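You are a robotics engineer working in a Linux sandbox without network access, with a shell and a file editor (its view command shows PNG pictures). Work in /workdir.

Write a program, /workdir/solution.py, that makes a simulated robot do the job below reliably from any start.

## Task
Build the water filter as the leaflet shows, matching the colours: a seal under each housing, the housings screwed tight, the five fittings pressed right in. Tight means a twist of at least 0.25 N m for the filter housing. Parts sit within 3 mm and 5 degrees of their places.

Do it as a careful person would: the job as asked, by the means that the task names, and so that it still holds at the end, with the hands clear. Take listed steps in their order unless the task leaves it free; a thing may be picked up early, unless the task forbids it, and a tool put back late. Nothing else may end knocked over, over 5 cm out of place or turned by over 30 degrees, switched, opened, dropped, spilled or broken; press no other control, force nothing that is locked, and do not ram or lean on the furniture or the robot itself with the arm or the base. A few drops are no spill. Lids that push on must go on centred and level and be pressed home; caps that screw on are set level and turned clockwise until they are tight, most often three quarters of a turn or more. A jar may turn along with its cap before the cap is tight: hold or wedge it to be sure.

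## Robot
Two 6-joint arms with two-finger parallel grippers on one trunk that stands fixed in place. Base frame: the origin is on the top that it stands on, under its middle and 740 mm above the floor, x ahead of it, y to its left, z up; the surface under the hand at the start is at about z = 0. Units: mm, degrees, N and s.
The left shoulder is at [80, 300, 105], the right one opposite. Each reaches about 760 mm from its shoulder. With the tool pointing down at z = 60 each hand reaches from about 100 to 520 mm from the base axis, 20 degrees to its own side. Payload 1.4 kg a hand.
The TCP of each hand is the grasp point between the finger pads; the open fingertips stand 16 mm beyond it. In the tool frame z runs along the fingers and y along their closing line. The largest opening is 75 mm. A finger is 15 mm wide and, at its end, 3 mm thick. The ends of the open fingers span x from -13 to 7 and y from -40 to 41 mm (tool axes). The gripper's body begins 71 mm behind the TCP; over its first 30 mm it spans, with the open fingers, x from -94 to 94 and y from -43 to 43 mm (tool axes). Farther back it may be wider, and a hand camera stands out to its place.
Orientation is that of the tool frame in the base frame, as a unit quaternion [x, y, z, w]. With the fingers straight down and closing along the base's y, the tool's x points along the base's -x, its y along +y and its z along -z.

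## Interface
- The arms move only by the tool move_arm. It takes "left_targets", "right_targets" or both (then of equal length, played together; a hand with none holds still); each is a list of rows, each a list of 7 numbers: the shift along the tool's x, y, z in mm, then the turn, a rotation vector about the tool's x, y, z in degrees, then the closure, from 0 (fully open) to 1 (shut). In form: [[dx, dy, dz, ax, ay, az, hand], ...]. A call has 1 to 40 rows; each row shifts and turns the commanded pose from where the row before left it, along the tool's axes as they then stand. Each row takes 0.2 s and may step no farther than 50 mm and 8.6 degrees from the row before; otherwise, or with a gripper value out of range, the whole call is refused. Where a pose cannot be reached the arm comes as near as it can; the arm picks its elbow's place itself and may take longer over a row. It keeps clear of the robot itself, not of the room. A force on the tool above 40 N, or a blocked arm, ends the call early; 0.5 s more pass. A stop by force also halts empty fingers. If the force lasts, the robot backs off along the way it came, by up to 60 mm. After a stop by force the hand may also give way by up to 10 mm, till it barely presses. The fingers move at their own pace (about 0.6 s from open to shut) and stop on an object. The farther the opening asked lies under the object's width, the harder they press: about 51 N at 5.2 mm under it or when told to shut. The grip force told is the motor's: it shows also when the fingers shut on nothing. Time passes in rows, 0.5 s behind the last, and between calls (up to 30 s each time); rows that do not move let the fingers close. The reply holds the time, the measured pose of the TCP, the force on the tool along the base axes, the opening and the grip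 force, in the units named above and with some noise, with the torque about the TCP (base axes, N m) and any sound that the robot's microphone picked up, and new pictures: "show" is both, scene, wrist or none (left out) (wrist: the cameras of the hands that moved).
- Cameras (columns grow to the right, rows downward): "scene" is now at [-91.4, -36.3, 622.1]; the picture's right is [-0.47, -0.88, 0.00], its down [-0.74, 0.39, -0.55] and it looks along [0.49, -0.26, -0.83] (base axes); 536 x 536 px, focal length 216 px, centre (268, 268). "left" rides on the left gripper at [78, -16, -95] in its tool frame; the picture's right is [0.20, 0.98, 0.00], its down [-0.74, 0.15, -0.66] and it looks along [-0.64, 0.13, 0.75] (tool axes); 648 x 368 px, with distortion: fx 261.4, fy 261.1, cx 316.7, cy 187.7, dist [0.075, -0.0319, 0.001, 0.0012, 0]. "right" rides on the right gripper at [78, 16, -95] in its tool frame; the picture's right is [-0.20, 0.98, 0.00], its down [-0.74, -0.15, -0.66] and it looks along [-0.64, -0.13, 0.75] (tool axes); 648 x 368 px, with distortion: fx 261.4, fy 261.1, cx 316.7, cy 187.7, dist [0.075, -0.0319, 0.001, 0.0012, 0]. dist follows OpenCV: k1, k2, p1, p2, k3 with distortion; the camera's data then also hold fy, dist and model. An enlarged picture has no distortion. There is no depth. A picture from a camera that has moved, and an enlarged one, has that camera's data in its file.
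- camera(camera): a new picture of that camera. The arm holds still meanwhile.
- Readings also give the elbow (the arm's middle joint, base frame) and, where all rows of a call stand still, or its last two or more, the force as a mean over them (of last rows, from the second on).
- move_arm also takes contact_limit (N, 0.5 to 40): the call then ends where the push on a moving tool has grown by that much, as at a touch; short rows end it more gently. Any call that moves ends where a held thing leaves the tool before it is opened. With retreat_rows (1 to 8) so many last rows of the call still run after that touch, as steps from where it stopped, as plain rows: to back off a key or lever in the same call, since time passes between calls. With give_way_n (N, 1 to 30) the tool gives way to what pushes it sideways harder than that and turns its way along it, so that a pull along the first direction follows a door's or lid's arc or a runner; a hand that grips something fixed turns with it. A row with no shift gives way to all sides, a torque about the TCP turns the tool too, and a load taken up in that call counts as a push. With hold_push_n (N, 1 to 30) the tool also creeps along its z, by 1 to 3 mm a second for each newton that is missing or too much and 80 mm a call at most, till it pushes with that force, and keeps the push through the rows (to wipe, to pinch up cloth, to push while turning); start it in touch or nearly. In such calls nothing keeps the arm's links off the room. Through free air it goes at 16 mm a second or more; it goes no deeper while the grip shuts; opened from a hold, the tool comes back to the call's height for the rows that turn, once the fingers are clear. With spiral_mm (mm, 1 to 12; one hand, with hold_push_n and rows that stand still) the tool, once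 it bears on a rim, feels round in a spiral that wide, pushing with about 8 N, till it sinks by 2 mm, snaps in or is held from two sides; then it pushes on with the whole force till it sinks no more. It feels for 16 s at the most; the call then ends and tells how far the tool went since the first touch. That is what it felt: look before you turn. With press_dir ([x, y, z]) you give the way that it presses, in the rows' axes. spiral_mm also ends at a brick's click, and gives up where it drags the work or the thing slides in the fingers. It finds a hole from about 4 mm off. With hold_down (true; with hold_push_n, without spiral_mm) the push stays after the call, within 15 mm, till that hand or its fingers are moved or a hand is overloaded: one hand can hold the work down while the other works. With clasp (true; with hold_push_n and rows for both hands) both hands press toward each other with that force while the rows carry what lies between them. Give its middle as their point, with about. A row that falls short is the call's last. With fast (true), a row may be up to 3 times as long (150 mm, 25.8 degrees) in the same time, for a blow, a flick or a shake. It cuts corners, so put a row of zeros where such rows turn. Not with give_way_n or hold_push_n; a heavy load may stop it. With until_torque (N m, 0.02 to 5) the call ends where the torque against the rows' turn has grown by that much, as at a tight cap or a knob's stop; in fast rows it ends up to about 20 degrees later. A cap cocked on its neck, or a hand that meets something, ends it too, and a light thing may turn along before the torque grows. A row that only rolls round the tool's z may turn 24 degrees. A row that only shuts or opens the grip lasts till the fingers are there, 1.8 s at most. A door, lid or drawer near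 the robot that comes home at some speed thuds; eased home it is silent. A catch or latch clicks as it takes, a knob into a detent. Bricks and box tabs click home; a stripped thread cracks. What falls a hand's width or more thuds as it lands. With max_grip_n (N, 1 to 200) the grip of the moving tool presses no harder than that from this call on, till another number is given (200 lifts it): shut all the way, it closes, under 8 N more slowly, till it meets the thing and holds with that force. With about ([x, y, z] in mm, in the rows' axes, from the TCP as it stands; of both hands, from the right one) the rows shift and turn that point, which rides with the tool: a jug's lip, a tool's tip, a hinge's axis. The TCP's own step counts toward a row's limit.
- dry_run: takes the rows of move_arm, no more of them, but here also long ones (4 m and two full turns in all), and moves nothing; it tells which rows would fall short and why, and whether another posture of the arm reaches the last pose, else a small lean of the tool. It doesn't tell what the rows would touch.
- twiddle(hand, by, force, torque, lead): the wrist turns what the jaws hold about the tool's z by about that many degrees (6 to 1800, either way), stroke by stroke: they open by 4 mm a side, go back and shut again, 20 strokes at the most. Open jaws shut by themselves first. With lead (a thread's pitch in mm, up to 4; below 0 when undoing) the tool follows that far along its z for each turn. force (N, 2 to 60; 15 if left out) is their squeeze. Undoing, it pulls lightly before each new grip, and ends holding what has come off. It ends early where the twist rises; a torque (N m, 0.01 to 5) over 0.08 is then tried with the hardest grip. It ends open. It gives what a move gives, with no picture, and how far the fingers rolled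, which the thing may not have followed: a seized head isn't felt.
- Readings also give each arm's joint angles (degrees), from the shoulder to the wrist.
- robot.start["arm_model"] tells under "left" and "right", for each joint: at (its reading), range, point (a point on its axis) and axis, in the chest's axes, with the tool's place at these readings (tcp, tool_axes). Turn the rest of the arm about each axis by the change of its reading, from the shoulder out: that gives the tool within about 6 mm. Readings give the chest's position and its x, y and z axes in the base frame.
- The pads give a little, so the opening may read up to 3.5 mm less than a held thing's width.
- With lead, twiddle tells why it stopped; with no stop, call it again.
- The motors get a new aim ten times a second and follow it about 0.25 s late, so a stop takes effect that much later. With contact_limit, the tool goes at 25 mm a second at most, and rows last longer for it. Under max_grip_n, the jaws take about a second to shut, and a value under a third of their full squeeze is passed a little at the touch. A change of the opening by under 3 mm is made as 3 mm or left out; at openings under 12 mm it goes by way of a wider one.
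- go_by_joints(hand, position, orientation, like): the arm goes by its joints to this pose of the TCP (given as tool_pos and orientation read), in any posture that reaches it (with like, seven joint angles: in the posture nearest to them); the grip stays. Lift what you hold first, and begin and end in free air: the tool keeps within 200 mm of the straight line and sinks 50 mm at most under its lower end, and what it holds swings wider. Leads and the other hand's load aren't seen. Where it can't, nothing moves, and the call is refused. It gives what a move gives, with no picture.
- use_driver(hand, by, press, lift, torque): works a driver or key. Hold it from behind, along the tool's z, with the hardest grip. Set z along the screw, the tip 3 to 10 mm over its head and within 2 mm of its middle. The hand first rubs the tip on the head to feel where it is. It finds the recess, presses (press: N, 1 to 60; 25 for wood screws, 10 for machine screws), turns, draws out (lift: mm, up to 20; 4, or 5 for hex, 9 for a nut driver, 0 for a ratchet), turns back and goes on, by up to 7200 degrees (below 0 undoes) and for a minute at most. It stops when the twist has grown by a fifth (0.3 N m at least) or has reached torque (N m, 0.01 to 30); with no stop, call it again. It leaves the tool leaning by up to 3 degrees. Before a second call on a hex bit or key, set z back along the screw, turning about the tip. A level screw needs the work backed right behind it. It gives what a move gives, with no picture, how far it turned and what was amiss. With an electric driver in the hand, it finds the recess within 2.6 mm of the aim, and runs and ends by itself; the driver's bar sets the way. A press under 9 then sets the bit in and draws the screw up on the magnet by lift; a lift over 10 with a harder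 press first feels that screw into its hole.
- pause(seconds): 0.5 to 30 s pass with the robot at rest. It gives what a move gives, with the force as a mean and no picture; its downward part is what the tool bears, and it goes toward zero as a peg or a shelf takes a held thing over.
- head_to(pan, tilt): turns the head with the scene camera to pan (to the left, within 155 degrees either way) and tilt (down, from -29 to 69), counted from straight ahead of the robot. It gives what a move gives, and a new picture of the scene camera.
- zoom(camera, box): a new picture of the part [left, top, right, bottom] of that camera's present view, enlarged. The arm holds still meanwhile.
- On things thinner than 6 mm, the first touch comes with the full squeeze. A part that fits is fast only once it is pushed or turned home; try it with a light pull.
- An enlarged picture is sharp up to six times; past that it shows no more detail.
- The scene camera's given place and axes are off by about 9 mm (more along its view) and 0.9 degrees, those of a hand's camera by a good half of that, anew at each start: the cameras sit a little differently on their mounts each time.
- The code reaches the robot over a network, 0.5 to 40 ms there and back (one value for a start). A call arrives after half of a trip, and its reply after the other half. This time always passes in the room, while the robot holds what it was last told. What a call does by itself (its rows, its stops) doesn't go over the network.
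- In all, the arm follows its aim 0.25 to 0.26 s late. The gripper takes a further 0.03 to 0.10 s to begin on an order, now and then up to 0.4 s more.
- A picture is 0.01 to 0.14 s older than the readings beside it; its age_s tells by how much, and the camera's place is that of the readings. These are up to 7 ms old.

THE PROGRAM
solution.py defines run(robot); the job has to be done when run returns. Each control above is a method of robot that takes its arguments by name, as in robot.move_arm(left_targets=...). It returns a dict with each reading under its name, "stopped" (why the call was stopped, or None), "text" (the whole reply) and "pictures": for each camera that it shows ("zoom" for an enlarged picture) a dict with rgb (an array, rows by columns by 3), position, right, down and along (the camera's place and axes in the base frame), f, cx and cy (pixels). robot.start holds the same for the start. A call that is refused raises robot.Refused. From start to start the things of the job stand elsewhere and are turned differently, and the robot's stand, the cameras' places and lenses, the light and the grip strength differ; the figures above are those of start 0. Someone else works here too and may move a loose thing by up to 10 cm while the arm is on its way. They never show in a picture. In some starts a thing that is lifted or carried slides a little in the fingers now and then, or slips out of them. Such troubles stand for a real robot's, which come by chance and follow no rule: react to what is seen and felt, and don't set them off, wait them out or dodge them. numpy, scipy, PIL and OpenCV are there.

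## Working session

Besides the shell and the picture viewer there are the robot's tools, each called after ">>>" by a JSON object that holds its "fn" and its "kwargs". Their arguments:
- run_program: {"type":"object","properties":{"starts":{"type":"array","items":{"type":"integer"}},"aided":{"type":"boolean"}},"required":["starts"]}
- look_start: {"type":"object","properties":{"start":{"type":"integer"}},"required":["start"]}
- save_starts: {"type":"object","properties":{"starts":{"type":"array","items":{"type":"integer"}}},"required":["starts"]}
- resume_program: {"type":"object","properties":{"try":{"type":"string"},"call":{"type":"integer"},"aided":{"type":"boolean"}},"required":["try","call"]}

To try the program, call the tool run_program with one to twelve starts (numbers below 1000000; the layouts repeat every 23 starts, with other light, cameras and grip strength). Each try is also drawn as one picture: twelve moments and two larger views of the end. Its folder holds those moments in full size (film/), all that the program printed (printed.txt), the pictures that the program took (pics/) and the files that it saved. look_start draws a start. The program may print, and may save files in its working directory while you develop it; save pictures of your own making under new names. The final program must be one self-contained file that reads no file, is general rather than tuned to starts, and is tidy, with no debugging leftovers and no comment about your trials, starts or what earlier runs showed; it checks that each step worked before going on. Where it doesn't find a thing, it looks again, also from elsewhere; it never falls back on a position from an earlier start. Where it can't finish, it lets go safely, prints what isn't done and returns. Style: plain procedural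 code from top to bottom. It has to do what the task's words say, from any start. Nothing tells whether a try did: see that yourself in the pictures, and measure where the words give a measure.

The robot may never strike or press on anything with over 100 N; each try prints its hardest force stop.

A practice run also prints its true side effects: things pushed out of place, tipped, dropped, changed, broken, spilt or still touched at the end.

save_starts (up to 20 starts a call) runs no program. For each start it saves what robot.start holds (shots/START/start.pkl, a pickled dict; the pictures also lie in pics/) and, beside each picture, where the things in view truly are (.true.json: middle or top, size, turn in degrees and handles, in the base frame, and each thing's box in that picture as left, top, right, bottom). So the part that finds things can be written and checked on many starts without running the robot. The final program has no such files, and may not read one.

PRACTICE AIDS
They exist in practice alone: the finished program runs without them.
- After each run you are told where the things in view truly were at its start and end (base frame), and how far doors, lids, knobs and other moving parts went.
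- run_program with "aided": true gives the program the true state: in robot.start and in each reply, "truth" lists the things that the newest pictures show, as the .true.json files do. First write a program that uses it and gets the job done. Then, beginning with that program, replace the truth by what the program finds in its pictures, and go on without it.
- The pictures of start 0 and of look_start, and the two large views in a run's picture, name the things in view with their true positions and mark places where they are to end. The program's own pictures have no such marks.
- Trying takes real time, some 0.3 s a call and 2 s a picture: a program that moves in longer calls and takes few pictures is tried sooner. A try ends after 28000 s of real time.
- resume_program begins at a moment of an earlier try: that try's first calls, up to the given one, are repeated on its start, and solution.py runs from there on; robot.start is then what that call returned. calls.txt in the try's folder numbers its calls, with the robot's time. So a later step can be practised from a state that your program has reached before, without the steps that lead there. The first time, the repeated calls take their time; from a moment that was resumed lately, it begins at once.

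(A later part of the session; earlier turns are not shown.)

```bash
cd /workdir && cat src/k_handling.py src/j_search.py
```

```text
# ---------------------------------------------------------------- picking things up and laying them down

GRIP_FORCE = {'seal': 14, 'yellow': 30, 'black': 30, 'orange': 30, 'housing': 40}


def reach(plan):
    """Brings the open hand in front of the thing and looks at it from there; gives the tool's pose for the grip, if that still suits."""
    hand, thing, grasp = plan.hand, plan.thing, plan.grasp
    cost = rate_picks(hand, thing, thing.pose, [grasp])[:, 0]
    tool = spun(thing.kind, thing.pose)[cost.argmin()] @ grasp.tool
    approach = inverse(hand, tool @ shift(*grasp.back))[0]
    travel(hand, approach, grasp.opening)
    if not relocate(hand, thing) or now.stale or thing.doubtful:
        return None
    tools = spun(thing.kind, thing.pose) @ grasp.tool
    change = untwist(inv(tool) @ tools)
    again = rate_picks(hand, thing, thing.pose, [grasp])[:, 0]
    again[(size(change[:, :3]) > 12) | (size(change[:, 3:]) > 20 * DEG)] = np.inf
    if again.min() > 1.3 * cost.min() + 4:
        return None
    if size(now.arms[hand].q - approach) > .1:
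        travel(hand, inverse(hand, tools[again.argmin()] @ shift(*grasp.back))[0])
    return tools[again.argmin()]


def draw_out(hand):
    """Draws the spout out of the rack, leaning it to the rack's middle so that it does not jam; tells whether the rack stayed."""
    arm, rack = now.arms[hand], things_of('rack')[0]
    start, (foot, axis) = arm.tool, (arm.tool @ arm.in_hand)[:3, [3, 2]].T
    for lean in (4.5, 8, 2, 11):
        tilt = np.cross(axis, UP + lean * DEG * unit((rack.pose[:3, 3] - foot) * [1, 1, 0]))
        tool = shift(*foot) @ twist([0, 0, 0, *tilt]) @ shift(*-foot) @ start
        drive(hand, line(hand, raised(tool, 3)), 4)
        drive(hand, line(hand, raised(tool, LIFT)), 6)
        p = observe(hand, rack)
        _, T = max((settle('rack', raised(rack.pose, height), p, [12, 8, 5, 3, 2, 1], (15, 15, play, play / 2, play / 2, 8))
                    for height, play in ((0, 1), (0, 10), (18, 10))), key=lambda fit: fit[0])
        print('  drawn', len(now.log), lean, f'{_:.2f}', apply(T, (*RACK_HOLES[0][:2], 0)))  #dbg
        if apply(T, (*RACK_HOLES[0][:2], 0))[2] < 10:
            return True
        drive(hand, line(hand, start), 6)
    return False


def pick(plan, tool):
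    """Grips the thing, lifts it and checks that it came along."""
    hand, thing, grasp = plan.hand, plan.thing, plan.grasp
    arm = now.arms[hand]
    thing.trouble[hand] += 2
    pinpoint(hand, tool @ shift(*grasp.back * .8), tool, (0, 0, 0), 1.5)
    drive(hand, line(hand, tool), 8, still=2)
    if short_of(hand, tool) > 2.8 and learn_sag(hand, inverse(hand, tool)[0], .6):
        drive(hand, line(hand, tool), 8, still=2)
    print('  at', len(now.log), (inv(tool) @ arm.tool)[:3, 3], arm.force)  #dbg
    if short_of(hand, tool) > 7:
        print(f'Something is in the way to the {thing.kind}')
    else:
        if thing.kind == 'seal' and not grasp.odd:
            drive(hand, line(hand, raised(tool, -2.5)), 5, press=3.5 * (thing.pose[2, 2] > .985), still=2)
        grip(hand, 0, GRIP_FORCE.get(thing.kind, 55))
    print('  grip', len(now.log), arm.opening, grasp.width, (inv(tool) @ arm.tool)[:3, 3], arm.force)  #dbg
    if arm.closure < 1 or arm.opening < 3 or abs(arm.opening - grasp.width) > 7 and not grasp.odd:
        grip(hand, grasp.opening)
        drive(hand, line(hand, tool @ shift(*grasp.back)), 12)
        require(False, f'the fingers missed the {thing.kind}')
    in_hand = twist(untwist(inv(arm.tool) @ tool) * [1, 0, 1, 0, 1, 0]) @ inv(grasp.tool)
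    arm.held, arm.in_hand, arm.grasp, arm.width = thing, in_hand, grasp, arm.opening
    arm.doubts = 2 if grasp.odd else -2 * (thing.kind == 'spout')
    racked, source, thing.pose = in_rack(thing), thing.pose, None
    if not racked:
        drive(hand, line(hand, raised(tool, LIFT)), 10)
    elif not draw_out(hand):
        let_go(hand)
        require(False, 'the spout is stuck in the rack')
    p = observe(hand)
    if not p['held']:
        arm.held, thing.pose = None, source
        relocate(hand, thing)
        require(False, f'the {thing.kind} did not come along')
    thing.trouble[hand] -= 2


def check_hold(hand, p):
    """Notices a thing that has left the fingers."""
    arm = now.arms[hand]
    thing = arm.held
    if not p['held']:
        forget(thing, arm.tool[:3, 3] * [1, 1, 0])
        arm.held = None
        require(False, f'the {thing.kind} has slipped out')


def present_grasp(hand):
    arm = now.arms[hand]
    return SimpleNamespace(**dict(vars(arm.grasp), tool=inv(arm.in_hand), width=max(arm.opening, 4.7)))


def let_go(hand):
    """Opens the fingers as far as there is room, and backs off."""
    arm = now.arms[hand]
    thing, tool, solids = arm.held, arm.tool, obstacles(hand)
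    thing.pose, arm.held = tool @ arm.in_hand, None
    openings = np.minimum(max(arm.opening, 5) + np.array([11, 16, 21]), 75)
    roomy = [opening for opening in openings if clearance(hand, arm.q[None], hand_balls(hand, opening), solids).min() > 5]
    grip(hand, max(roomy, default=openings[0]))
    drive(hand, line(hand, tool @ shift(*arm.grasp.back)), 10)
    return thing


def lay_down(hand, seat):
    """Lays the held thing where it can be gripped anew for its seat; failing that, as it hangs from the fingers."""
    arm = now.arms[hand]
    kind, options = arm.held.kind, [(hand, [present_grasp(hand)], np.zeros(1))]
    plan = plan_relay(arm.held, seat, options, RELAY_COST + 2, SHAPES[kind]['rests'][:2])
    if not plan or plan.cost > 2 * HANGING_COST:
        plan = plan_relay(arm.held, seat, options, 50, [hanging(kind, present_grasp(hand))[1]]) or plan
    require(plan, f'there is no room to lay the {kind} down')
    print('  LAY', len(now.log), f'{plan.cost:.1f}', plan.place[:3, 3], plan.place[:3, 2])  #dbg
    travel(hand, inverse(hand, raised(plan.place, LIFT) @ inv(arm.in_hand))[0])
    check_hold(hand, observe(hand))
    tool = plan.place @ inv(arm.in_hand)
    room = min(apply(plan.place, SHAPES[kind]['corners'])[:, 2].min() + 1.5, lowest(tool, hand_balls(hand, arm.grasp.opening)) - .5)
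    drive(hand, line(hand, raised(tool, -room)), 7, still=2)
    thing = let_go(hand)
    thing.pose = plan.place
    relocate(hand, thing)


def fetch(kind, seat):
    """Picks up a loose thing of this kind, the one that is easiest to bring to the seat; gives the plan for it."""
    for _ in range(6):
        review(overview(picture(order('camera', camera='scene')['pictures']['scene'])))
        if now.stale:
            rescan()
            search(3)
        if all(thing.seat for thing in things_of(kind)):
            search(12)
        for thing in things_of(kind):
            if thing.doubtful:
                look_into(thing)
        loose = [thing for thing in things_of(kind) if not thing.seat]
        require(loose, f'no {kind} is to be found')
        plan = plan_fetch(loose, seat)
        require(plan, f'the {kind} cannot be reached')
        print('PLAN', len(now.log), kind, f'{plan.cost:.1f}', plan.hand, middle(plan.thing), 'relay' * (plan.place is not None), 'odd' * plan.grasp.odd, inv(plan.grasp.tool)[:3, 2], inv(plan.grasp.tool)[:3, 3], plan.grasp.back)  #dbg
        tool = reach(plan)
        if tool is not None:
            pick(plan, tool)
            return plan
    require(False, f'the {kind} does not keep still')


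# ---------------------------------------------------------------- finding things again

def squared(grasp, T):
    """The pose in the hand nearest to T that the flat pads leave to a thing that is gripped across its axis."""
    T = twist([0, 0, 0, *np.cross(T[:3, 2], unit(T[:3, 2] * [1, 0, 1]))]) @ T
    return shift(0, inv(grasp.tool)[1, 3] - T[1, 3], 0) @ T


def sight_held(hand, p):
    """Finds the held thing in its hand's picture, where it may have slid, and tells whether it is still there."""
    arm = now.arms[hand]
    kind, view, down = arm.held.kind, inv(arm.eye), -arm.tool[2, :3] * [1, 0, 1]
    m, small, loose = SHAPES[kind], kind in SOCKETS and kind != 'spout', kind == 'seal' or arm.grasp.odd
    spread = ((3, 3, 2, 8, 8, 8) if loose else (2, 1, 2, 1.5, 1.5, 2) if small
              else (5, .7, 5, 1, 8, 1) if kind == 'spout' else (3, 1, 3, 2, 6, 2))

    def fit(guess, handicap):
        prior = belief(guess, inv(guess)[:3, 3], spread, m['round'] or kind == 'spout')
        T, score, _ = track(m, view @ guess, p, [6, 4, 2.5, 1.5, 1, .6][small:5 + (kind == 'spout')], prior)
        return score - handicap, T

    def jogged(T):
        return twist(RNG.normal(0, [1.5, 0, 2, 0, 4 * DEG, 0])) @ T @ turn(2, RNG.normal(0, 5 * DEG))

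    was = arm.in_hand if loose else squared(arm.grasp, arm.in_hand)
    fits = [fit(was, 0)]
    if fits[0][0] < (.36 if small else .55):
        fits += [fit(shift(*slide * down) @ turn(1, tilt * DEG) @ was @ turn(2, swing * DEG), .2 if small else .08)
                 for slide in (-7, 0, 7, 14, 21) for tilt in (-12, 0, 12) for swing in ((-15, 0, 15) if kind == 'spout' else (0,))]
    for _ in range(12 * (kind == 'spout')):
        fits.append(fit(jogged(squared(arm.grasp, arm.eye @ best_first(fits)[0][1])), .015))
    score, T = best_first(fits)[0]
    print('  held', len(now.log), f'{score:.2f}', untwist(arm.eye @ T @ inv(arm.in_hand))[:3], f'{angle_between((arm.eye @ T)[:3, 2], arm.in_hand[:3, 2]) / DEG:.1f}', arm.opening)  #dbg
    now.notes.append(('fit', len(now.log), kind, T, score))  #dbg
    if arm.opening > 3 and score > .28:
        arm.in_hand = arm.eye @ T
    return arm.opening > (3 if score > .28 else max(3, .7 * arm.width))


def move_base(T):
    for thing in now.things:
        if thing.seat:
            thing.pose = T @ inv(now.base) @ thing.pose
    now.base = T


def forget(thing, spot):
    now.things = [it for it in now.things if it is not thing]
    now.hints.append((thing.kind, spot, 110))
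    now.stale = True


def review(p, but=None):
    """Notices tall loose things that are no longer where they were."""
    for thing in things_of('housing', *NECKS):
        if thing is not but and not thing.seat and thing.pose is not None:
            shown, share = agreement(p, thing.kind, thing.pose)
            print('  review', len(now.log), thing.kind, middle(thing), f'{shown:.2f} {share:.2f}') if shown > .6 and share < .45 else 0  #dbg
            if shown > .6 and share < .2:
                forget(thing, middle(thing))


def observe(hand, but=None):
    """A hand picture with all that is known entered in it, but for one thing; 'base' is the base's pose as it shows it."""
    arm, p = now.arms[hand], look(hand)
    if arm.held:
        p['held'] = sight_held(hand, p)
        account_for(p, arm.held.kind, arm.tool @ arm.in_hand)
    for thing in now.things:
        if thing is not but and thing.pose is not None:
            account_for(p, thing.kind, thing.pose)
    T, score, info = sight_base(p, 1)
    p['base'], p['base seen'] = p['pose'] @ T if score > .35 else now.base, score > .35
    moved = untwist(inv(now.base) @ p['base'])
    doubt = np.diag(np.linalg.inv(info[np.ix_([0, 1, 5], [0, 1, 5])] + 1e-6 * np.eye(3))) ** .5 / [.5, .5, .25 * DEG]
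    trusty = score > .5 and doubt.max() < 1 and size(arm.force) < 7 and size(p['base'][:3, 3] - p['pose'][:3, 3]) < 330
    if trusty and (size(moved[:2]) > 4 or abs(moved[5]) > 1.5 * DEG):
        print('  BASE MOVED', len(now.log), f'{score:.2f}', moved * [1, 1, 1, 57, 57, 57])  #dbg
        move_base(levelled(p['base']))
    p['base shown'] = agreement(p, 'base', now.base)[0]
    account_for(p, 'base', p['base'])
    p['base score'] = score  #dbg
    review(p, but)
    return p


def resight(p, thing, enough):
    """Finds a loose thing again in a picture, where it was or near there; tells whether it did so with enough of a score."""
    def merit(score, T):
        return score + .3 * (agreement(p, kind, T)[1] - .5)

    kind = thing.kind
    score, T = settle(kind, thing.pose, p, [10, 6, 4, 2.5, 1.5, 1], (20, 20, 1.5, 2, 2, 90))
    if abs(SHAPES[kind]['rests'][:, 2, 2] - T[2, 2]).min() > .03:
        score, T = settle(kind, T, p, [4, 2.5, 1.5, 1], (20, 20, 2, 8, 8, 90))
    score = merit(score, T) - .2 * (kind == 'spout')
    for fits in candidates(kind, p, middle(thing), 130):
        for other, S in fits:
            apart = size(apply(S, SHAPES[kind]['centre']) - middle(thing))
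            if other > .25 and (apart < 40 or score < .4) and merit(other, S) - .05 > score and plausible(kind, S, thing):
                score, T = merit(other, S) - .05, S
        if score > SURE + .1:
            break
    print('  seen', len(now.log), kind, f'{score:.2f} {agreement(p, kind, T)[1]:.2f}', apply(T, SHAPES[kind]['centre']), apply(T, SHAPES[kind]['centre']) - middle(thing), T[:3, 2])  #dbg
    now.notes.append(('fit', len(now.log), kind, inv(p['pose']) @ T, score))  #dbg
    if score > enough and kind == 'housing':
        along = T[:3, 2] @ thing.pose[:3, 2]
        thing.pose, thing.doubtful = T @ END_FOR_END if along < 0 else T, thing.doubtful or abs(along) < .8
        check_ends(p, thing)
    elif score > enough:
        thing.pose = T
    return score > enough


def tells_turn(thing, cameras):
    """Whether cameras at these poses show a seated thing whole, and from where its turn can be told, if that matters."""
    m, local = SHAPES[thing.kind], inv(cameras) @ thing.pose
    x, y, z = np.moveaxis(local[..., :3, :3] @ m['dots'].T + local[..., :3, 3:], -2, 0)
    framed = ((abs(x) < 1.1 * z) & (y > -.66 * z) & (y < .3 * z))[..., m['dots'][:, 2] > 24].all(-1)
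    return framed & (abs(unit(inv(local)[..., :3, 3] - m['dots'].max(0) * UP)[..., 0]) < .75) | m['round'] | (not thing.seat)


def stand_off(hand, thing):
    """Brings a hand's camera to where it sees a thing well, this hand's if it can; gives that hand."""
    near, spot = 120 + SHAPES[thing.kind]['reach'] / 2, apply(thing.pose, SHAPES[thing.kind]['dots'].mean(0))
    for far, steep in ((near + 110, 55), (near + 200, 75)):
        for viewer in sorted(hands(), key=lambda other: other != hand):
            choice = viewpoints(viewer, spot, near, far, steep * DEG, 25)
            choice = choice[tells_turn(thing, forward(viewer, choice) @ now.arms[viewer].eye)]
            if len(choice) and attempt(travel, viewer, choice[abs(size((choice - now.arms[viewer].q) * SWEEP) - 160).argmin()]):
                return viewer
    return hand


def relocate(hand, thing):
    """Finds a loose thing again from here or else from nearby, or gives it up for lost; tells whether it was found."""
    if resight(observe(hand, thing), thing, CLEAR - .12 * (thing.kind == 'spout')):
        return True
    if resight(observe(stand_off(hand, thing), thing), thing, .42):
        return True
    forget(thing, middle(thing))
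    return False


def look_into(thing):
    """Looks at one end of a housing, to tell its mouth from its bottom."""
    options = [(abs(unit((forward(hand, q) @ now.arms[hand].eye)[:3, 3] - middle(thing)) @ thing.pose[:3, 2]), hand, q)
               for hand in hands() for q in viewpoints(hand, middle(thing), 190, 300, 60 * DEG, 45)]
    for _, hand, q in sorted(options, key=lambda option: -option[0] - RNG.uniform(0, .1))[:3]:
        if thing.doubtful and attempt(travel, hand, q) and not relocate(hand, thing):
            break
    thing.doubtful = False


def overview(p):
    """Enters the robot and all that is known into a scene picture."""
    p['pose'] = now.scene['pose']
    mask_robot(p)
    account_for(p, 'base', now.base)
    for thing in now.things:
        account_for(p, thing.kind, thing.pose)
    return p


def rescan():
    """Parks the arms and goes over the table again with the scene camera."""
    for hand in SIDE:
        park(hand)
    find_things(overview(mosaic()), now.base[:3, 3], 520)
    now.stale = False


def in_sight(camera, spots, tops):
    """How well a hand's camera at this pose shows each of the spots, given the heights of what stands on the table."""
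    x, y, z = apply(inv(camera), spots).T
    shown = (abs(x) < z) & (y > -.6 * z) & (y < .25 * z)
    for height in (20, 28, 45, 70, 100, 135):
        point = spots + (camera[:3, 3] - spots) * (height - spots[:, 2:]) / (camera[2, 3] - spots[:, 2:])
        i, j = np.clip((point - CELLS[0, 0])[:, :2] / CELL + .5, 0, np.array(tops.shape) - 1).astype(int).T
        shown &= tops[i, j] < height
    return shown * np.clip((480 - size(spots - camera[:3, 3])) / 240, 0, 1)


def search(views):
    """Looks for the missing things with the hands' cameras, where they are likeliest to be."""
    tops, solids = np.zeros(CELLS.shape[:2]), obstacles('right')
    for height in (4, 20, 28, 45, 70, 100, 135):
        tops[np.min([distance(solid, CELLS + [0, 0, height]) for solid in solids], 0) < 0] = height
    x, y = CELLS[..., 0], CELLS[..., 1]
    spaced = (x % 20 == 0) & (y % 20 == 0) & (x > 20) & (y > now.wall) & (y < 300) & (now.fields[0][2] > 0) & (tops < 40)
    spots = CELLS[spaced] + (tops[spaced, None] + 8) * UP
    usual, left = (.06 + now.unseen[spaced] + (now.fields[1][2][spaced] < 9)) * (tops[spaced] == 0) + .02, np.ones(len(spots))
    for _ in range(views):
        if not missing():
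            break
        hope = left * (usual + sum(np.exp(-(size(spots - spot) / radius) ** 2) * 3000 / radius ** 1.7
                                   for kind, spot, radius in now.hints if kind in missing()))
        options = [(hand, q, in_sight(forward(hand, q) @ now.arms[hand].eye, spots, tops))
                   for spot in RNG.choice(spots, 5, p=hope / hope.sum()) for hand in hands()
                   for q in viewpoints(hand, spot, 170, 340, 55 * DEG, 45)[:25]]
        if options:
            hand, q, shown = max(options, key=lambda option: option[2] @ hope)
            left *= 1 - .85 * shown
            print('  search', len(now.log), hand, missing(), (shown * hope) @ spots / (shown @ hope), f'{shown @ hope:.0f} of {hope.sum():.0f}')  #dbg
            if attempt(travel, hand, q):
                find_things(observe(hand), forward(hand, q)[:3, 3], 420)
    now.hints = [hint for hint in now.hints if hint[0] in missing()]
    map_room(now.scene)
```

```bash
cd /workdir && cat src/i_grasps.py src/g_survey.py
```

```text
# ---------------------------------------------------------------- choosing how to hold a thing

SPINS = turn(2, np.arange(24) * 15 * DEG)
LIFT = 25
RELAY_COST, HANGING_COST = 4, 30
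TIGHTEST = np.array([-4, -2, -9, 3])  # the least gaps, and room at the joints, that are considered at all


def own_gap(kind, tools, balls):
    centres = balls[:, :3] @ np.swapaxes(tools[..., :3, :3], -1, -2) + tools[..., None, :3, 3]
    return np.min([(distance(solid, centres) - balls[:, 3]).min(-1) for solid in SHAPES[kind]['solids']], 0)


def ways_off(kind, G, width, opening, cost):
    """A grip with each way in which the hand can come off the thing: straight back, or sideways if that is shorter."""
    found, steps = [], np.arange(20, 105, 5)[:, None]
    for way in ((0, 0, -1), (-.94, 0, -.34), (.94, 0, -.34)):
        clear = own_gap(kind, G @ shift(*(steps * way).T), hand_balls('right', width / 2)) > 3
        far = steps[clear.argmax() if clear.any() else -1] + 8
        if not found or far < size(found[0].back) - 10 and own_gap(kind, G @ shift(*far * way / 2), hand_balls('right', opening)) > 3:
            found.append(SimpleNamespace(tool=G, width=width, opening=opening, cost=cost + .5 * bool(found), back=far * way, odd=False))
        if size(found[0].back) < 55:
            break
    return found


def all_grasps(kind, grips):
    """The grips in which the open hand is clear of the thing and only the fingertips touch it when they close."""
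    def fits(G, width, opening):
        backs = hand_balls('right', width)
        return own_gap(kind, G, hand_balls('right', min(opening + 3, 75))) > 3.5 and own_gap(kind, G, backs[backs[:, 2] < -15]) > -1

    return np.array([grasp for G, width, opening, cost in grips if kind == 'seal' or fits(G, width, opening)
                     for grasp in ways_off(kind, G, width, opening, cost)])


GRASPS = {kind: all_grasps(kind, m['grips']) for kind, m in SHAPES.items() if m['grips']}


def hands():
    return [hand for hand, arm in now.arms.items() if arm.usable]


def lowest(tools, balls):
    return (tools[..., 2, :3] @ balls[:, :3].T + tools[..., 2, 3:] - balls[:, 3]).min(-1)


def rate(hand, tools, backs, balls, rise, solids, slack=0):
    """What it costs to have the tool at these poses, to rise from there and to back off; inf where it cannot.

    With slack, poses that fail by less than that many mm or degrees get a cost too.
    """
    cost, ok = np.full(len(tools), np.inf), np.nonzero(lowest(tools, balls) > .5)[0]
    if len(ok):
        ok = ok[inverse(hand, tools[ok])[1] > (3 - slack) * DEG]
    if not len(ok):
        return cost
    tools, backs = tools[ok], backs[ok]
    poses = [tools] + [tools @ shift(*backs.T * part) for part in (1, .5) if backs.any()]
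    q, room = inverse(hand, np.stack(poses + [raised(tools, rise / part) for part in (1, 2) if rise > 50 * (part - 1)]))
    gap = np.c_[np.full((len(ok), 3), 99.), room.min(0) / DEG]
    for postures in q:
        left = (gap > TIGHTEST - slack).all(1)
        if left.any():
            gap[left, :3] = np.minimum(gap[left, :3], clearance(hand, postures[left], balls, solids))
    view = np.arcsin(tools[:, 2, :3] @ unit(now.arms[hand].eye[:3, 3])) / DEG
    tips, rest, _, room = gap.T
    short = np.c_[(9 - tips) / 4, (1 - tips) * 1.5, (18 - rest) / 5, 4 - rest, (14 - room) / 8, 4 - room, (36 - view) / 20]
    cost[ok] = np.where((gap > TIGHTEST - slack).all(1), (np.maximum(short, 0) ** 2).sum(1), np.inf)
    for T in (T for who, T in now.failures if who == hand):
        askew = 3 - (tools[:, :3, :3] * T[:3, :3]).sum((1, 2))
        cost[ok] += 3 * np.exp(-(size(tools[:, :3, 3] - T[:3, 3]) / 150) ** 2 - askew / (20 * DEG) ** 2)
    return cost


def rate_holds(hand, thing, poses, grasps, rise, spare=99):
    """The cost of holding a thing at each of the poses by each of the grasps (the last axis)."""
    cost, solids = np.full(poses.shape[:-2] + (len(grasps),), np.inf), obstacles(hand, [thing])
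    openings = np.array([min(grasp.width + spare, grasp.opening) for grasp in grasps])
    for opening in np.unique(openings):
        some, balls = np.nonzero(openings == opening)[0], hand_balls(hand, opening)
        tools = poses[..., None, :, :] @ np.array([grasps[k].tool for k in some])
        backs = np.resize([grasps[k].back for k in some], tools.shape[:-2] + (3,))
        balls = balls[balls[:, 2] < 8] if thing.kind == 'seal' and not grasps[some[0]].odd else balls
        cost[..., some] = rate(hand, tools.reshape(-1, 4, 4), backs.reshape(-1, 3), balls, rise, solids).reshape(tools.shape[:-2])
    return cost


def spun(kind, poses):
    """The poses, each turned about the thing's axis in all the ways that make no difference."""
    return poses[..., None, :, :] @ (SPINS if SHAPES[kind]['round'] else SPINS[:1])


def afloat(kind, poses):
    """The poses, raised where a thing appears to be sunk in the table; the hand that saw it there has that much more room."""
    return raised(poses, np.maximum(-(poses[..., 2, :3] @ SHAPES[kind]['fine'].T).min(-1) - poses[..., 2, 3], 0))


def rate_picks(hand, thing, poses, grasps):
    return rate_holds(hand, thing, spun(thing.kind, afloat(thing.kind, poses)), grasps, LIFT) + [grasp.cost for grasp in grasps]


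def rate_pushes(hand, poses, grasps, force=36):
    """The cost of pushing on a thing at each of the poses by each of the grasps; over 20 where the arm would refuse."""
    q = inverse(hand, poses[..., None, :, :] @ np.array([grasp.tool for grasp in grasps]))[0]
    beyond = force * spring(hand, q, poses[..., None, :3, 3])
    refused = (leeway(hand, q + beyond) < 8) | (inverse(hand, forward(hand, q + beyond))[1] < 0)
    ahead = size((forward(hand, q + beyond) - forward(hand, q))[..., :3, 3])
    return (size(beyond[..., 3:]) / (14 * DEG)) ** 2 + (ahead / 120) ** 2 + 20 * refused


def rate_view(kind, camera):
    """What it costs that a camera at this pose from a held thing misses the seat under it, or cannot tell how it tilts."""
    _, down, along = apply(inv(camera), (0, 0, -10))
    head_on = {'housing': 55 - size(camera[:2, 3]), 'spout': (36 if camera[1, 3] > 0 else 50) - abs(camera[0, 3])}.get(kind, 0)
    return min(max(-down / max(along, 1) - .4, 0) / .1, 5) ** 2 + (max(head_on, 0) / 12) ** 2


def rate_seats(hand, thing, seat, grasps):
    """The cost of each spin (rows) and grasp at the seat; a thing that is not round has to be turned right afterwards."""
    m, poses = SHAPES[thing.kind], raised(now.base @ seat.pose, seat.short) @ SPINS
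    cost = rate_holds(hand, thing, poses, grasps, seat.rise - seat.short, 9)
    if thing.kind in SOCKETS:
        cost += np.minimum(rate_pushes(hand, poses, grasps) / 2, 5) + rate_pushes(hand, poses, grasps, seat.push)
    cost += [rate_view(thing.kind, grasp.tool @ now.arms[hand].eye) for grasp in grasps]
    if not m['round']:
        top = m['dots'][m['dots'][:, 2] > 24]
        gap = gaps(np.swapaxes(poses[:, :3, :3] @ top.T, 1, 2) + poses[:, None, :3, 3], np.ones(len(top)), obstacles(hand, [thing]))
        angle = abs(untwist(SPINS)[:, 5])
        cost += np.where(gap.min(1) > 6, 2.5 * (angle > 0) + angle, np.inf)[:, None]
    return cost


def cheapest(cost, count):
    order = np.argsort(cost)[:count]
    return order[np.isfinite(cost[order])]


def widest(kind):
    """The largest opening with which the fingers take a thing by one of its parts only."""
    return {'seal': 24, 'spout': 39}.get(kind, 75)


def straddled(kind, local, margin):
    """The leftmost and rightmost of a thing's points that lie between the fingers, taken as larger by a margin."""
    local = local.astype('f')
    points = SHAPES[kind]['fine'].astype('f') @ np.swapaxes(local[:, :3, :3], 1, 2) + local[:, None, :3, 3]
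    x, y, z = np.moveaxis(points, -1, 0)
    inside = (x < 7 + margin) & (x > np.interp(z, FINGER_Z, FINGER_BACK) - margin) & (z < 16 + margin) & (abs(y) < widest(kind) / 2 + 10)
    heights = [np.where(inside, side * y, -99) for side in (-1, 1)]
    weights = [np.exp((height - height.max(1, keepdims=True)) / .7) for height in heights]
    return [np.einsum('ij,ijk->ik', weight, points) / weight.sum(1)[:, None] * inside.any(1)[:, None] for weight in weights]


def odd_grasps(hand, thing):
    """Grasps at any angle, on any part of a thing, that get it out of a narrow place; found by trying and improving."""
    kind, solids, pose = thing.kind, obstacles(hand, [thing]), afloat(thing.kind, thing.pose)
    points = apply(pose, SHAPES[kind]['fine'])
    count, back = min(6000, 1500000 // len(points)), np.array([0, 0, -40])
    tries = np.c_[RNG.choice(points, count) + RNG.normal(0, 3, (count, 3)),
                  RNG.uniform(-1, 1, (count, 5)) * [np.pi, 40 * DEG, 65 * DEG, 5, 4]]
    for spread in (.16, .12, .08, .06, .04, .03, .02, 0):
        yaw, roll, pitch, spare, aside = tries[:, 3:].T
        tools = shift(*tries[:, :3].T) @ turn(2, yaw) @ turn(0, roll) @ turn(1, np.pi + pitch) @ shift(0, 0, -11)
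        left, right = (end[:, 1] for end in straddled(kind, inv(tools) @ pose, 2))
        tools = tools @ shift(0, (left + right) / 2 + aside, 0)
        openings = np.clip((right - left + 14 + spare) // 3 * 3, 15, widest(kind))
        cost = np.zeros(len(tries))
        for opening in np.unique(openings):
            some, balls = openings == opening, hand_balls(hand, opening)
            tools[some] = raised(tools[some], np.maximum(1 - lowest(tools[some], balls), 0))
            cost[some] = rate(hand, tools[some], np.resize(back, (some.sum(), 3)), balls, LIFT, solids, 400 * max(spread - .03, 0))
        local = inv(tools) @ pose
        (left, right), (one, other) = (straddled(kind, local, margin) for margin in (2, -3))
        width, own = other[:, 1] - one[:, 1], 4
        for fault in (np.maximum(6 - openings / 2 - left[:, 1], 0) / 2, np.maximum(6 - openings / 2 + right[:, 1], 0) / 2,
                      (right[:, 1] - left[:, 1] - width) / 1.5, size((other - one)[:, ::2]) / np.maximum(width, 10) / .2,
                      (one + other)[:, 1] / 6, 2 * np.maximum((4 if kind == 'seal' else 8) - width, 0),
                      np.maximum(8 - own_gap(kind, inv(local), PALM), 0) / 2, size(local[:, :3] @ (*SHAPES[kind]['centre'], 1)) / 40):
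            own = own + fault ** 2
        ranked = cheapest(cost + own, len(cost))
        _, first = np.unique(np.round(local[ranked, 2, :3] * 1.5), axis=0, return_index=True)
        best = ranked[np.union1d(np.arange(len(ranked))[:12], np.sort(first)[:12])]
        if not len(best):
            return []
        tries = np.r_[tries[best], tries[best].repeat(28, 0) + RNG.normal(0, spread, (28 * len(best), 8)) * [20, 20, 12, 2, 1, 1.5, 10, 8]]
    return [SimpleNamespace(tool=inv(local[k]), width=width[k], opening=openings[k], cost=own[k], back=back, odd=True)
            for k in ranked[np.sort(first)[:5]] if own[k] < 30]


def free_places(thing, rest, count):
    """Poses in which a thing can rest like this on the table, with room all round."""
    m, poses = SHAPES[thing.kind], turn(2, RNG.uniform(0, 2 * np.pi, 12 * count)) @ rest
    poses[:, :2, 3] += RNG.uniform((110, -560), (560, 240), (12 * count, 2)) - poses[:, :2, :3] @ m['centre']
    dots = np.swapaxes(poses[:, :3, :3] @ m['dots'].T, 1, 2) + poses[:, None, :3, 3]
    return poses[gaps(dots, np.full(len(m['dots']), 6.), obstacles('right', [thing])).min(1) > ROOMY - 1][:count]


def hanging(kind, grasp):
    """The pose over the table from which a thing in this grasp best falls into a handy rest, after what that costs."""
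    m, (roll, pitch) = SHAPES[kind], np.mgrid[-50:51:10, -50:51:10].reshape(2, -1) * DEG
    tools = turn(0, roll) @ turn(1, np.pi + pitch)
    poses = tools @ inv(grasp.tool)
    foot = (poses[:, 2, :3] @ m['corners'].T).min(1) + poses[:, 2, 3]
    drop = np.maximum(foot + 2 - lowest(tools, hand_balls('right', grasp.opening)), 0)
    askew = np.arccos(np.clip(spun(kind, m['rests'])[..., 2, :3] @ poses[:, 2, :3].T, -1, 1)).min(1)
    cost = ((askew / (25 * DEG)) ** 2 + 6 * (np.arange(len(askew)) > 1)[:, None]).min(0) + (drop / 10) ** 2 + 2 * (roll ** 2 + pitch ** 2)
    return cost.min(), raised(poses, drop - foot)[cost.argmin()]


def plan_relay(thing, seat, options, enough, rests):
    """Of options (hand, grasps, their costs): the best way to lay a thing down where it can be taken to its seat."""
    grasps, best = GRASPS[thing.kind], None
    seats = {hand: rate_seats(hand, thing, seat, grasps).min(0) for hand in hands()}
    for batch in range(12):
        rest = rests[batch % len(rests)]
        above = [lowest(spun(thing.kind, rest) @ grasp.tool, hand_balls('right', grasp.opening)).max() > .5 for grasp in grasps]
        places = free_places(thing, rest, 70)
        there = [rate_holds(hand, thing, spun(thing.kind, raised(places, 2)), held, LIFT, 9) + cost for hand, held, cost in options]
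        ok = cheapest(np.min([cost.min((1, 2)) for cost in there], 0), 40)
        onward = np.full(len(ok), 40.) + abs(places[ok, 1, 3] - now.base[1, 3]) / 50
        for hand, at_seat in seats.items():
            some = cheapest(np.where(above, at_seat + [grasp.cost for grasp in grasps] + 2 * RNG.random(len(grasps)), np.inf), 16)
            if len(some) and len(ok):
                cost = rate_picks(hand, thing, places[ok], grasps[some]) + at_seat[some]
                onward = np.minimum(onward, cost.min((1, 2)))
        for (hand, held, _), cost in zip(options, there):
            total = cost[ok] + onward[:, None, None] + RELAY_COST + 3 * (thing.kind in SOCKETS and rest[2, 2] > .9)
            if total.min(initial=np.inf) < (best.cost if best else np.inf):
                k, spin, g = np.unravel_index(total.argmin(), total.shape)
                best = SimpleNamespace(cost=total.min(), thing=thing, hand=hand, grasp=held[g], place=spun(thing.kind, places[ok[k]])[spin])
        if best and batch and best.cost < enough + min(cost.min() for cost in seats.values()) + batch / 2:
            break
    return best


def in_rack(thing):
    return thing.kind == 'spout' and thing.pose[2, 2] > .9 and bool(things_of('rack'))


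def plan_fetch(things, seat):
    """The best thing, hand and grasp for a seat, going there at once or by way of a place on the table."""
    grasps, plans, options = GRASPS[things[0].kind], [], {}
    seats = {hand: rate_seats(hand, things[0], seat, grasps).min(0) for hand in hands()}
    for k, thing in enumerate(things):
        picks = {hand: rate_picks(hand, thing, thing.pose, grasps).min(0) + thing.trouble[hand] for hand in hands()}
        cramped = min(cost.min() for cost in picks.values()) > 9 and not in_rack(thing)
        for hand, cost in picks.items():
            plans += [SimpleNamespace(cost=(cost + seats[hand])[g], thing=thing, hand=hand, grasp=grasps[g], place=None)
                      for g in cheapest(cost + seats[hand], 1)]
            some = np.r_[grasps[cheapest(cost + RNG.random(len(cost)), 14)], odd_grasps(hand, thing) if cramped else []]
            if len(some):
                options.setdefault(k, []).append((hand, some, rate_picks(hand, thing, thing.pose, some).min(0) + thing.trouble[hand]))
    for k, choice in options.items():
        least = min(cost.min() for _, _, cost in choice) + RELAY_COST + 2
        if all(plan.cost > least + min(cost.min() for cost in seats.values()) for plan in plans):
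            plans += filter(None, [plan_relay(things[k], seat, choice, least, SHAPES[things[k].kind]['rests'][:2])])
            for hand, some, costs in choice:
                for grasp, cost in zip(some, costs):
                    more, place = hanging(things[k].kind, grasp)
                    plans += [SimpleNamespace(cost=cost + more + HANGING_COST, thing=things[k], hand=hand, grasp=grasp, place=place)] * int(cost < np.inf)
    return min(plans, key=lambda plan: plan.cost, default=None)


# ---------------------------------------------------------------- surveying the table

WANTED = {'rack': 1, 'board': 1, 'seal': 3, 'yellow': 1, 'orange': 1, 'housing': 3, 'black': 1,
          'knob': 1, 'bung': 1, 'elbow': 1, 'gauge': 1, 'spout': 1}
SURE, CLEAR = .52, .58  # the scores at which a thing counts as found, and as found again
END_FOR_END = shift(0, 0, 106) @ turn(0, np.pi)
DECK_FACES = block((-135, -68, 0), (135, 68, DECK - 1), 'white')[0]


def things_of(*kinds):
    return [thing for thing in now.things if thing.kind in kinds]


def missing():
    return [kind for kind, count in WANTED.items() if len(things_of(kind)) < count]


def middle(thing):
    return apply(thing.pose, SHAPES[thing.kind]['centre'])


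def account_for(p, kind, T):
    """Enters a thing into a picture, as something that is explained and that hides what lies behind it."""
    faces = apply(inv(p['pose']) @ T, SHAPES[kind]['faces'])
    p['screens'].append(screen(p, faces))
    if kind == 'base':
        p['screens'].append(screen(p, apply(inv(p['pose']) @ T, DECK_FACES)))
    if kind not in ('rack', 'board'):
        for uv in pixel(p, faces[faces[..., 2].min(1) > 15]):
            cv2.fillConvexPoly(p['known'], np.round(uv).astype(np.int32), 1)


def mask_robot(p):
    """Marks where the robot is in a scene picture, and its black and white parts as explained."""
    for hand, arm in now.arms.items():
        centres, radii = body_balls(hand, arm.q, hand_balls(hand, 75))
        cover(p, centres, radii + 3, p['shadow'])
    cover_solids(p, FIXTURES, 3, p['shadow'])
    p['known'] |= p['shadow'] * np.isin(p['label'], (COLOURS.index('black'), COLOURS.index('white')))


def cell_at(point):
    return tuple(np.clip((point - CELLS[0, 0])[:2] // CELL, 0, np.array(CELLS.shape[:2]) - 1).astype(int))


def plausible(kind, T, but=None):
    """Whether a thing can lie like this: in the room, on something and inside nothing."""
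    dots, centre = apply(T, SHAPES[kind]['dots']), apply(T, SHAPES[kind]['centre'])
    others = [thing for thing in now.things if thing is not but and thing.pose is not None]
    solids = FIXTURES + solids_of('base', now.base) + [solid for it in others for solid in solids_of(it.kind, it.pose)]
    gap = np.min([distance(solid, dots) for solid in solids], 0)
    return (centre[0] > 0 and centre[1] > now.wall and all(field[cell_at(centre)] > 0 for _, _, field in now.fields[:1])
            and np.median(gap) > 0 and min(dots[:, 2].min(), gap.min()) < 6
            and all(size(centre - middle(it)) > 45 for it in others if it.kind == kind))


def propped(kind, T):
    """Whether a thing at this pose has something to lean on, and is not sunk in the base."""
    others = [thing for thing in now.things if thing.pose is not None and (thing.seat or thing.kind != kind)]
    base, points = solids_of('base', now.base), apply(T, SHAPES[kind]['fine'])
    solids = FIXTURES + base + [solid for it in others for solid in solids_of(it.kind, it.pose)]
    return gaps(points, np.zeros(len(points)), solids).min() < 10 and min(distance(solid, points).min() for solid in base) > -5


def coverage(p, kind, T):
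    """Which share a thing at this pose covers of the patches of its colour that it touches."""
    inside, faces = np.zeros_like(p['label']), apply(inv(p['pose']) @ T, SHAPES[kind]['faces'])
    for uv in pixel(p, faces[~hidden(p, faces.mean(1), p['screens'])]):
        cv2.fillConvexPoly(inside, np.round(uv).astype(np.int32), 1)
    _, groups = cv2.connectedComponents(np.uint8((p['label'] == SHAPES[kind]['keys'][0]) > p['known']))
    touched = np.isin(groups, groups[inside > 0]) & (groups > 0)
    return cv2.dilate(inside, disc(2))[touched].sum() / max(touched.sum(), 1)


def grounded(kind, T, p, floor):
    """Fits a leaning thing again, from where along the line of sight it would touch the floor; a glimpse counts for less."""
    ray = apply(T, SHAPES[kind]['centre']) - p['pose'][:3, 3]
    T = shift(*ray * (floor - apply(T, SHAPES[kind]['corners'])[:, 2].min()) / min(ray[2], -20)) @ T
    score, T = settle(kind, T, p, [4, 2.5, 1.5, 1], (50, 50, 3, 10, 10, 90))
    return score * min(agreement(p, kind, T)[0] / .5, 1) * (coverage(p, kind, T) if kind == 'seal' else 1), T


def candidates(kind, p, near, within):
    """Likely poses of a thing with their scores: for one height of what it lies on after the other, and then leaning."""
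    m, tries = SHAPES[kind], 7 + 5 * WANTED[kind]
    if kind == 'spout':
        for rack in things_of('rack'):
            score, T = settle('rack', rack.pose, dict(p, screens=p['screens'][:1]), [10, 6, 4, 2, 1], (20, 20, 2, .5, .5, 9))
            hole = (T if score > .4 else rack.pose) @ shift(*RACK_HOLES[0][:2], 8)
            fits = [settle(kind, hole @ turn(2, yaw * DEG) @ turn(0, 3 * DEG), p, [6, 4, 2.5, 1.5], (.5, .5, .3, .5, .5, 8))
                    for yaw in range(0, 360, 15)]
            yield [(1.1 * score, T) for score, T in fits]
        near, within = next(((spot, 250) for what, spot, radius in now.hints[::-1] if what == kind and radius > 50), (near, 0))
    for floor in {'seal': (16, 0, DECK), 'rack': (0,), 'board': (0,)}.get(kind, (0, 27)):
        found = detect(kind, p, near, within, raised(m['rests'], floor), tries, (1, 1) if floor < 20 else (5, 5))
        yield found + [settle(kind, T @ turn(2, np.pi), p, [5, 3, 2]) for _, T in found[:kind == 'rack']]
    for floor in (0, DECK) if m['grips'] and now.seats else ():
        found = detect(kind, p, near, within, raised(m['leans'], floor), tries, (6, 15))
        found = [grounded(kind, T, p, floor) for score, T in found if score > .25]
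        yield [(score - .04, T) for score, T in found if propped(kind, T)]


def check_ends(p, thing):
    """Turns a housing's pose end for end if the picture shows that its mouth was taken for its bottom; the bottom is plain."""
    camera = apply(inv(thing.pose), p['pose'][:3, 3])
    spots = np.mgrid[-21:22, -21:22, :1].reshape(3, -1).T
    spots = spots[size(spots) < 21] + 106 * UP * (camera[2] > 53)
    points = apply(inv(p['pose']) @ thing.pose, spots)
    uv = pixel(p, points)
    shown = in_view(p, uv) & ~hidden(p, points, p['screens']) & (labels(p, uv[None], 'shadow')[0] == 0)
    if shown.mean() > .6 and abs(camera[2] - 53) - 53 > .35 * size(points[0]):
        u, v = np.round(uv[shown]).astype(int).T
        shades, ramp = np.log(p['image'][v, u] + 4), np.c_[spots[shown, :2], np.ones(len(u))]
        rough = np.sqrt((size(shades - ramp @ np.linalg.lstsq(ramp, shades, rcond=None)[0]) ** 2).mean())
        print('  ends', len(now.log), f'{rough:.2f}', 'bottom' if camera[2] > 53 else 'mouth', middle(thing))  #dbg
        if not .14 < rough < .26:
            thing.doubtful = False
            if (rough < .2) != (camera[2] > 53):
                thing.pose = thing.pose @ END_FOR_END


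def find_things(p, near, within):
    """Adds the missing things that the picture shows, and notes where it shows something like them.

    The longer a lost thing is sought, the less is asked of a sighting; more is asked where there was clutter from the start.
    """
    for kind in missing():
        for fits in candidates(kind, p, near, within):
            for score, T in best_first(fits):
                if kind in missing() and score > .3 and plausible(kind, T):
                    centre = apply(T, SHAPES[kind]['centre'])
                    cluttered = bool(now.seats) and now.fields[1][2][cell_at(centre)] < 9
                    if score > SURE + .2 * cluttered - .04 * min(len(now.failures), 4) * (kind != 'spout'):
                        print('  found', len(now.log), kind, f'{score:.2f}', centre, T[:3, 2])  #dbg
                        now.things.append(SimpleNamespace(kind=kind, pose=T, seat=None, doubtful=kind == 'housing',
                                                          trouble=dict.fromkeys(SIDE, 0)))
                        if kind == 'housing':
                            check_ends(p, now.things[-1])
                        account_for(p, kind, T)
                    else:
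                        now.hints.append((kind, centre, 25))
            if kind not in missing():
                break


def disc(radius):
    return cv2.getStructuringElement(cv2.MORPH_ELLIPSE, (2 * radius + 1, 2 * radius + 1))


def map_room(p):
    """Maps the wall on the right, the leaflets and the low clutter, and notes what the robot hides."""
    def seen_at(mask, z):
        uv = pixel(p, apply(inv(p['pose']), CELLS + [0, 0, z]))
        return labels(dict(mask=mask.astype(np.uint8)), uv, 'mask')

    def field(cells):
        return cv2.distanceTransform(1 - cells.astype(np.uint8), cv2.DIST_L2, 5).clip(0, 999) * CELL

    explained = p['shadow']
    cover_solids(p, solids_of('base', now.base), 9, explained)
    for thing in now.things:
        if not thing.seat:
            cover_solids(p, solids_of(thing.kind, thing.pose), 14 if thing.kind in SOCKETS else 9, explained)
    table = np.isin(p['label'], (COLOURS.index('table'), COLOURS.index('clear')))
    white = cv2.morphologyEx(seen_at((p['label'] == COLOURS.index('white')) > explained, 0), cv2.MORPH_OPEN, disc(1))
    _, groups, stats, _ = cv2.connectedComponentsWithStats(cv2.morphologyEx(white, cv2.MORPH_CLOSE, disc(2)))
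    tall = (groups > 0) & (stats[groups, 4] * CELL ** 2 > 3e4) & (CELLS[..., 0] > 150)
    free = cv2.morphologyEx(seen_at(table, 0), cv2.MORPH_OPEN, disc(2))
    _, groups, stats, _ = cv2.connectedComponentsWithStats(free)
    rows = ((groups > 0) & (stats[groups, 4] * CELL ** 2 > 1e4))[(CELLS[:, 0, 0] > 150) & (CELLS[:, 0, 0] < 650)]
    now.wall = np.quantile(CELLS[0, rows.argmax(1), 1], .25)
    sheets = cv2.morphologyEx(np.uint8(tall & (CELLS[..., 1] > now.wall + 40)), cv2.MORPH_CLOSE, disc(10))
    count, groups = cv2.connectedComponents(sheets)
    tall = CELLS[..., 0] > 740
    for i, j in (np.nonzero(groups == k) for k in range(1, count)):
        tall[i.min():, max(j[(i + .7 * j).argmin()] - 2, 0):j[(i - .7 * j).argmin()] + 3] = True
    other = ~table > explained
    low = seen_at(other, 0) & (field(tall | sheets) > 12) & (CELLS[..., 1] > now.wall + 20) & (CELLS[..., 0] > 100)
    low = cv2.morphologyEx(np.uint8(low), cv2.MORPH_OPEN, disc(1))
    other = cv2.morphologyEx(np.uint8(~table), cv2.MORPH_CLOSE, disc(int(p['f'] / 90)))
    now.fields = [(450, .6, field(tall))]
    for top in (25, 50, 85):
        now.fields.append((top, 0, field(low)))
        low = low & seen_at(other, top) & seen_at(other, top - 12)
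    now.unseen = seen_at(explained, 10)


def mosaic():
    """The table as the scene camera sees it, put together from pictures enlarged four times."""
    raw = order('camera', camera='scene')['pictures']['scene']
    whole, side = picture(raw), len(raw['rgb'])
    corners = [(20, 330, 0), (20, -680, 0), (680, 420, 0), (680, -680, 0), (560, 0, 130), (300, 420, 0)]
    uv = pixel(whole, apply(inv(whole['pose']), corners))
    counts = np.minimum(np.ceil(np.ptp(uv, axis=0) / (side // 4) - .15), 4).astype(int)
    left, top = np.clip((uv.min(0) + uv.max(0) - counts * (side // 4)) / 2, 0, side - counts * (side // 4)).astype(int).tolist()
    rgb = np.zeros((counts[1] * side, counts[0] * side, 3), np.uint8)
    for i, j in np.ndindex(*counts):
        u, v = left + i * (side // 4), top + j * (side // 4)
        tile = order('zoom', camera='scene', box=[u, v, u + side // 4, v + side // 4])['pictures']['zoom']['rgb']
        gain = raw['rgb'][v:v + side // 4, u:u + side // 4].mean((0, 1)) / tile.mean((0, 1))
        rgb[j * side:(j + 1) * side, i * side:(i + 1) * side] = np.clip(cv2.resize(tile, (side, side)) * gain, 0, 255)
    return picture(dict(raw, rgb=rgb, f=raw['f'] * 4, cx=(raw['cx'] - left) * 4, cy=(raw['cy'] - top) * 4))


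def survey():
    """Raises the arms out of the view, finds the base and the things round it and maps the room."""
    for hand in SIDE:
        resync(hand)
        drive(hand, [PARK])
    for pan, tilt in ((-15, 56), (-30, 50), (0, 62)):
        order('head_to', pan=pan, tilt=tilt)
        scene = mosaic()
        found = detect('base', scene, np.array([280, -150]), 500, SHAPES['base']['rests'], play=(6, 6))
        if found and found[0][0] > SURE:
            now.base = levelled(found[0][1])
            scene['pose'] = now.base @ inv(found[0][1]) @ scene['pose']
            mask_robot(scene)
            account_for(scene, 'base', now.base)
            find_things(scene, now.base[:3, 3], 520)
            map_room(scene)
            now.scene = scene
            return
    require(False, 'the filter base is not to be seen')
```

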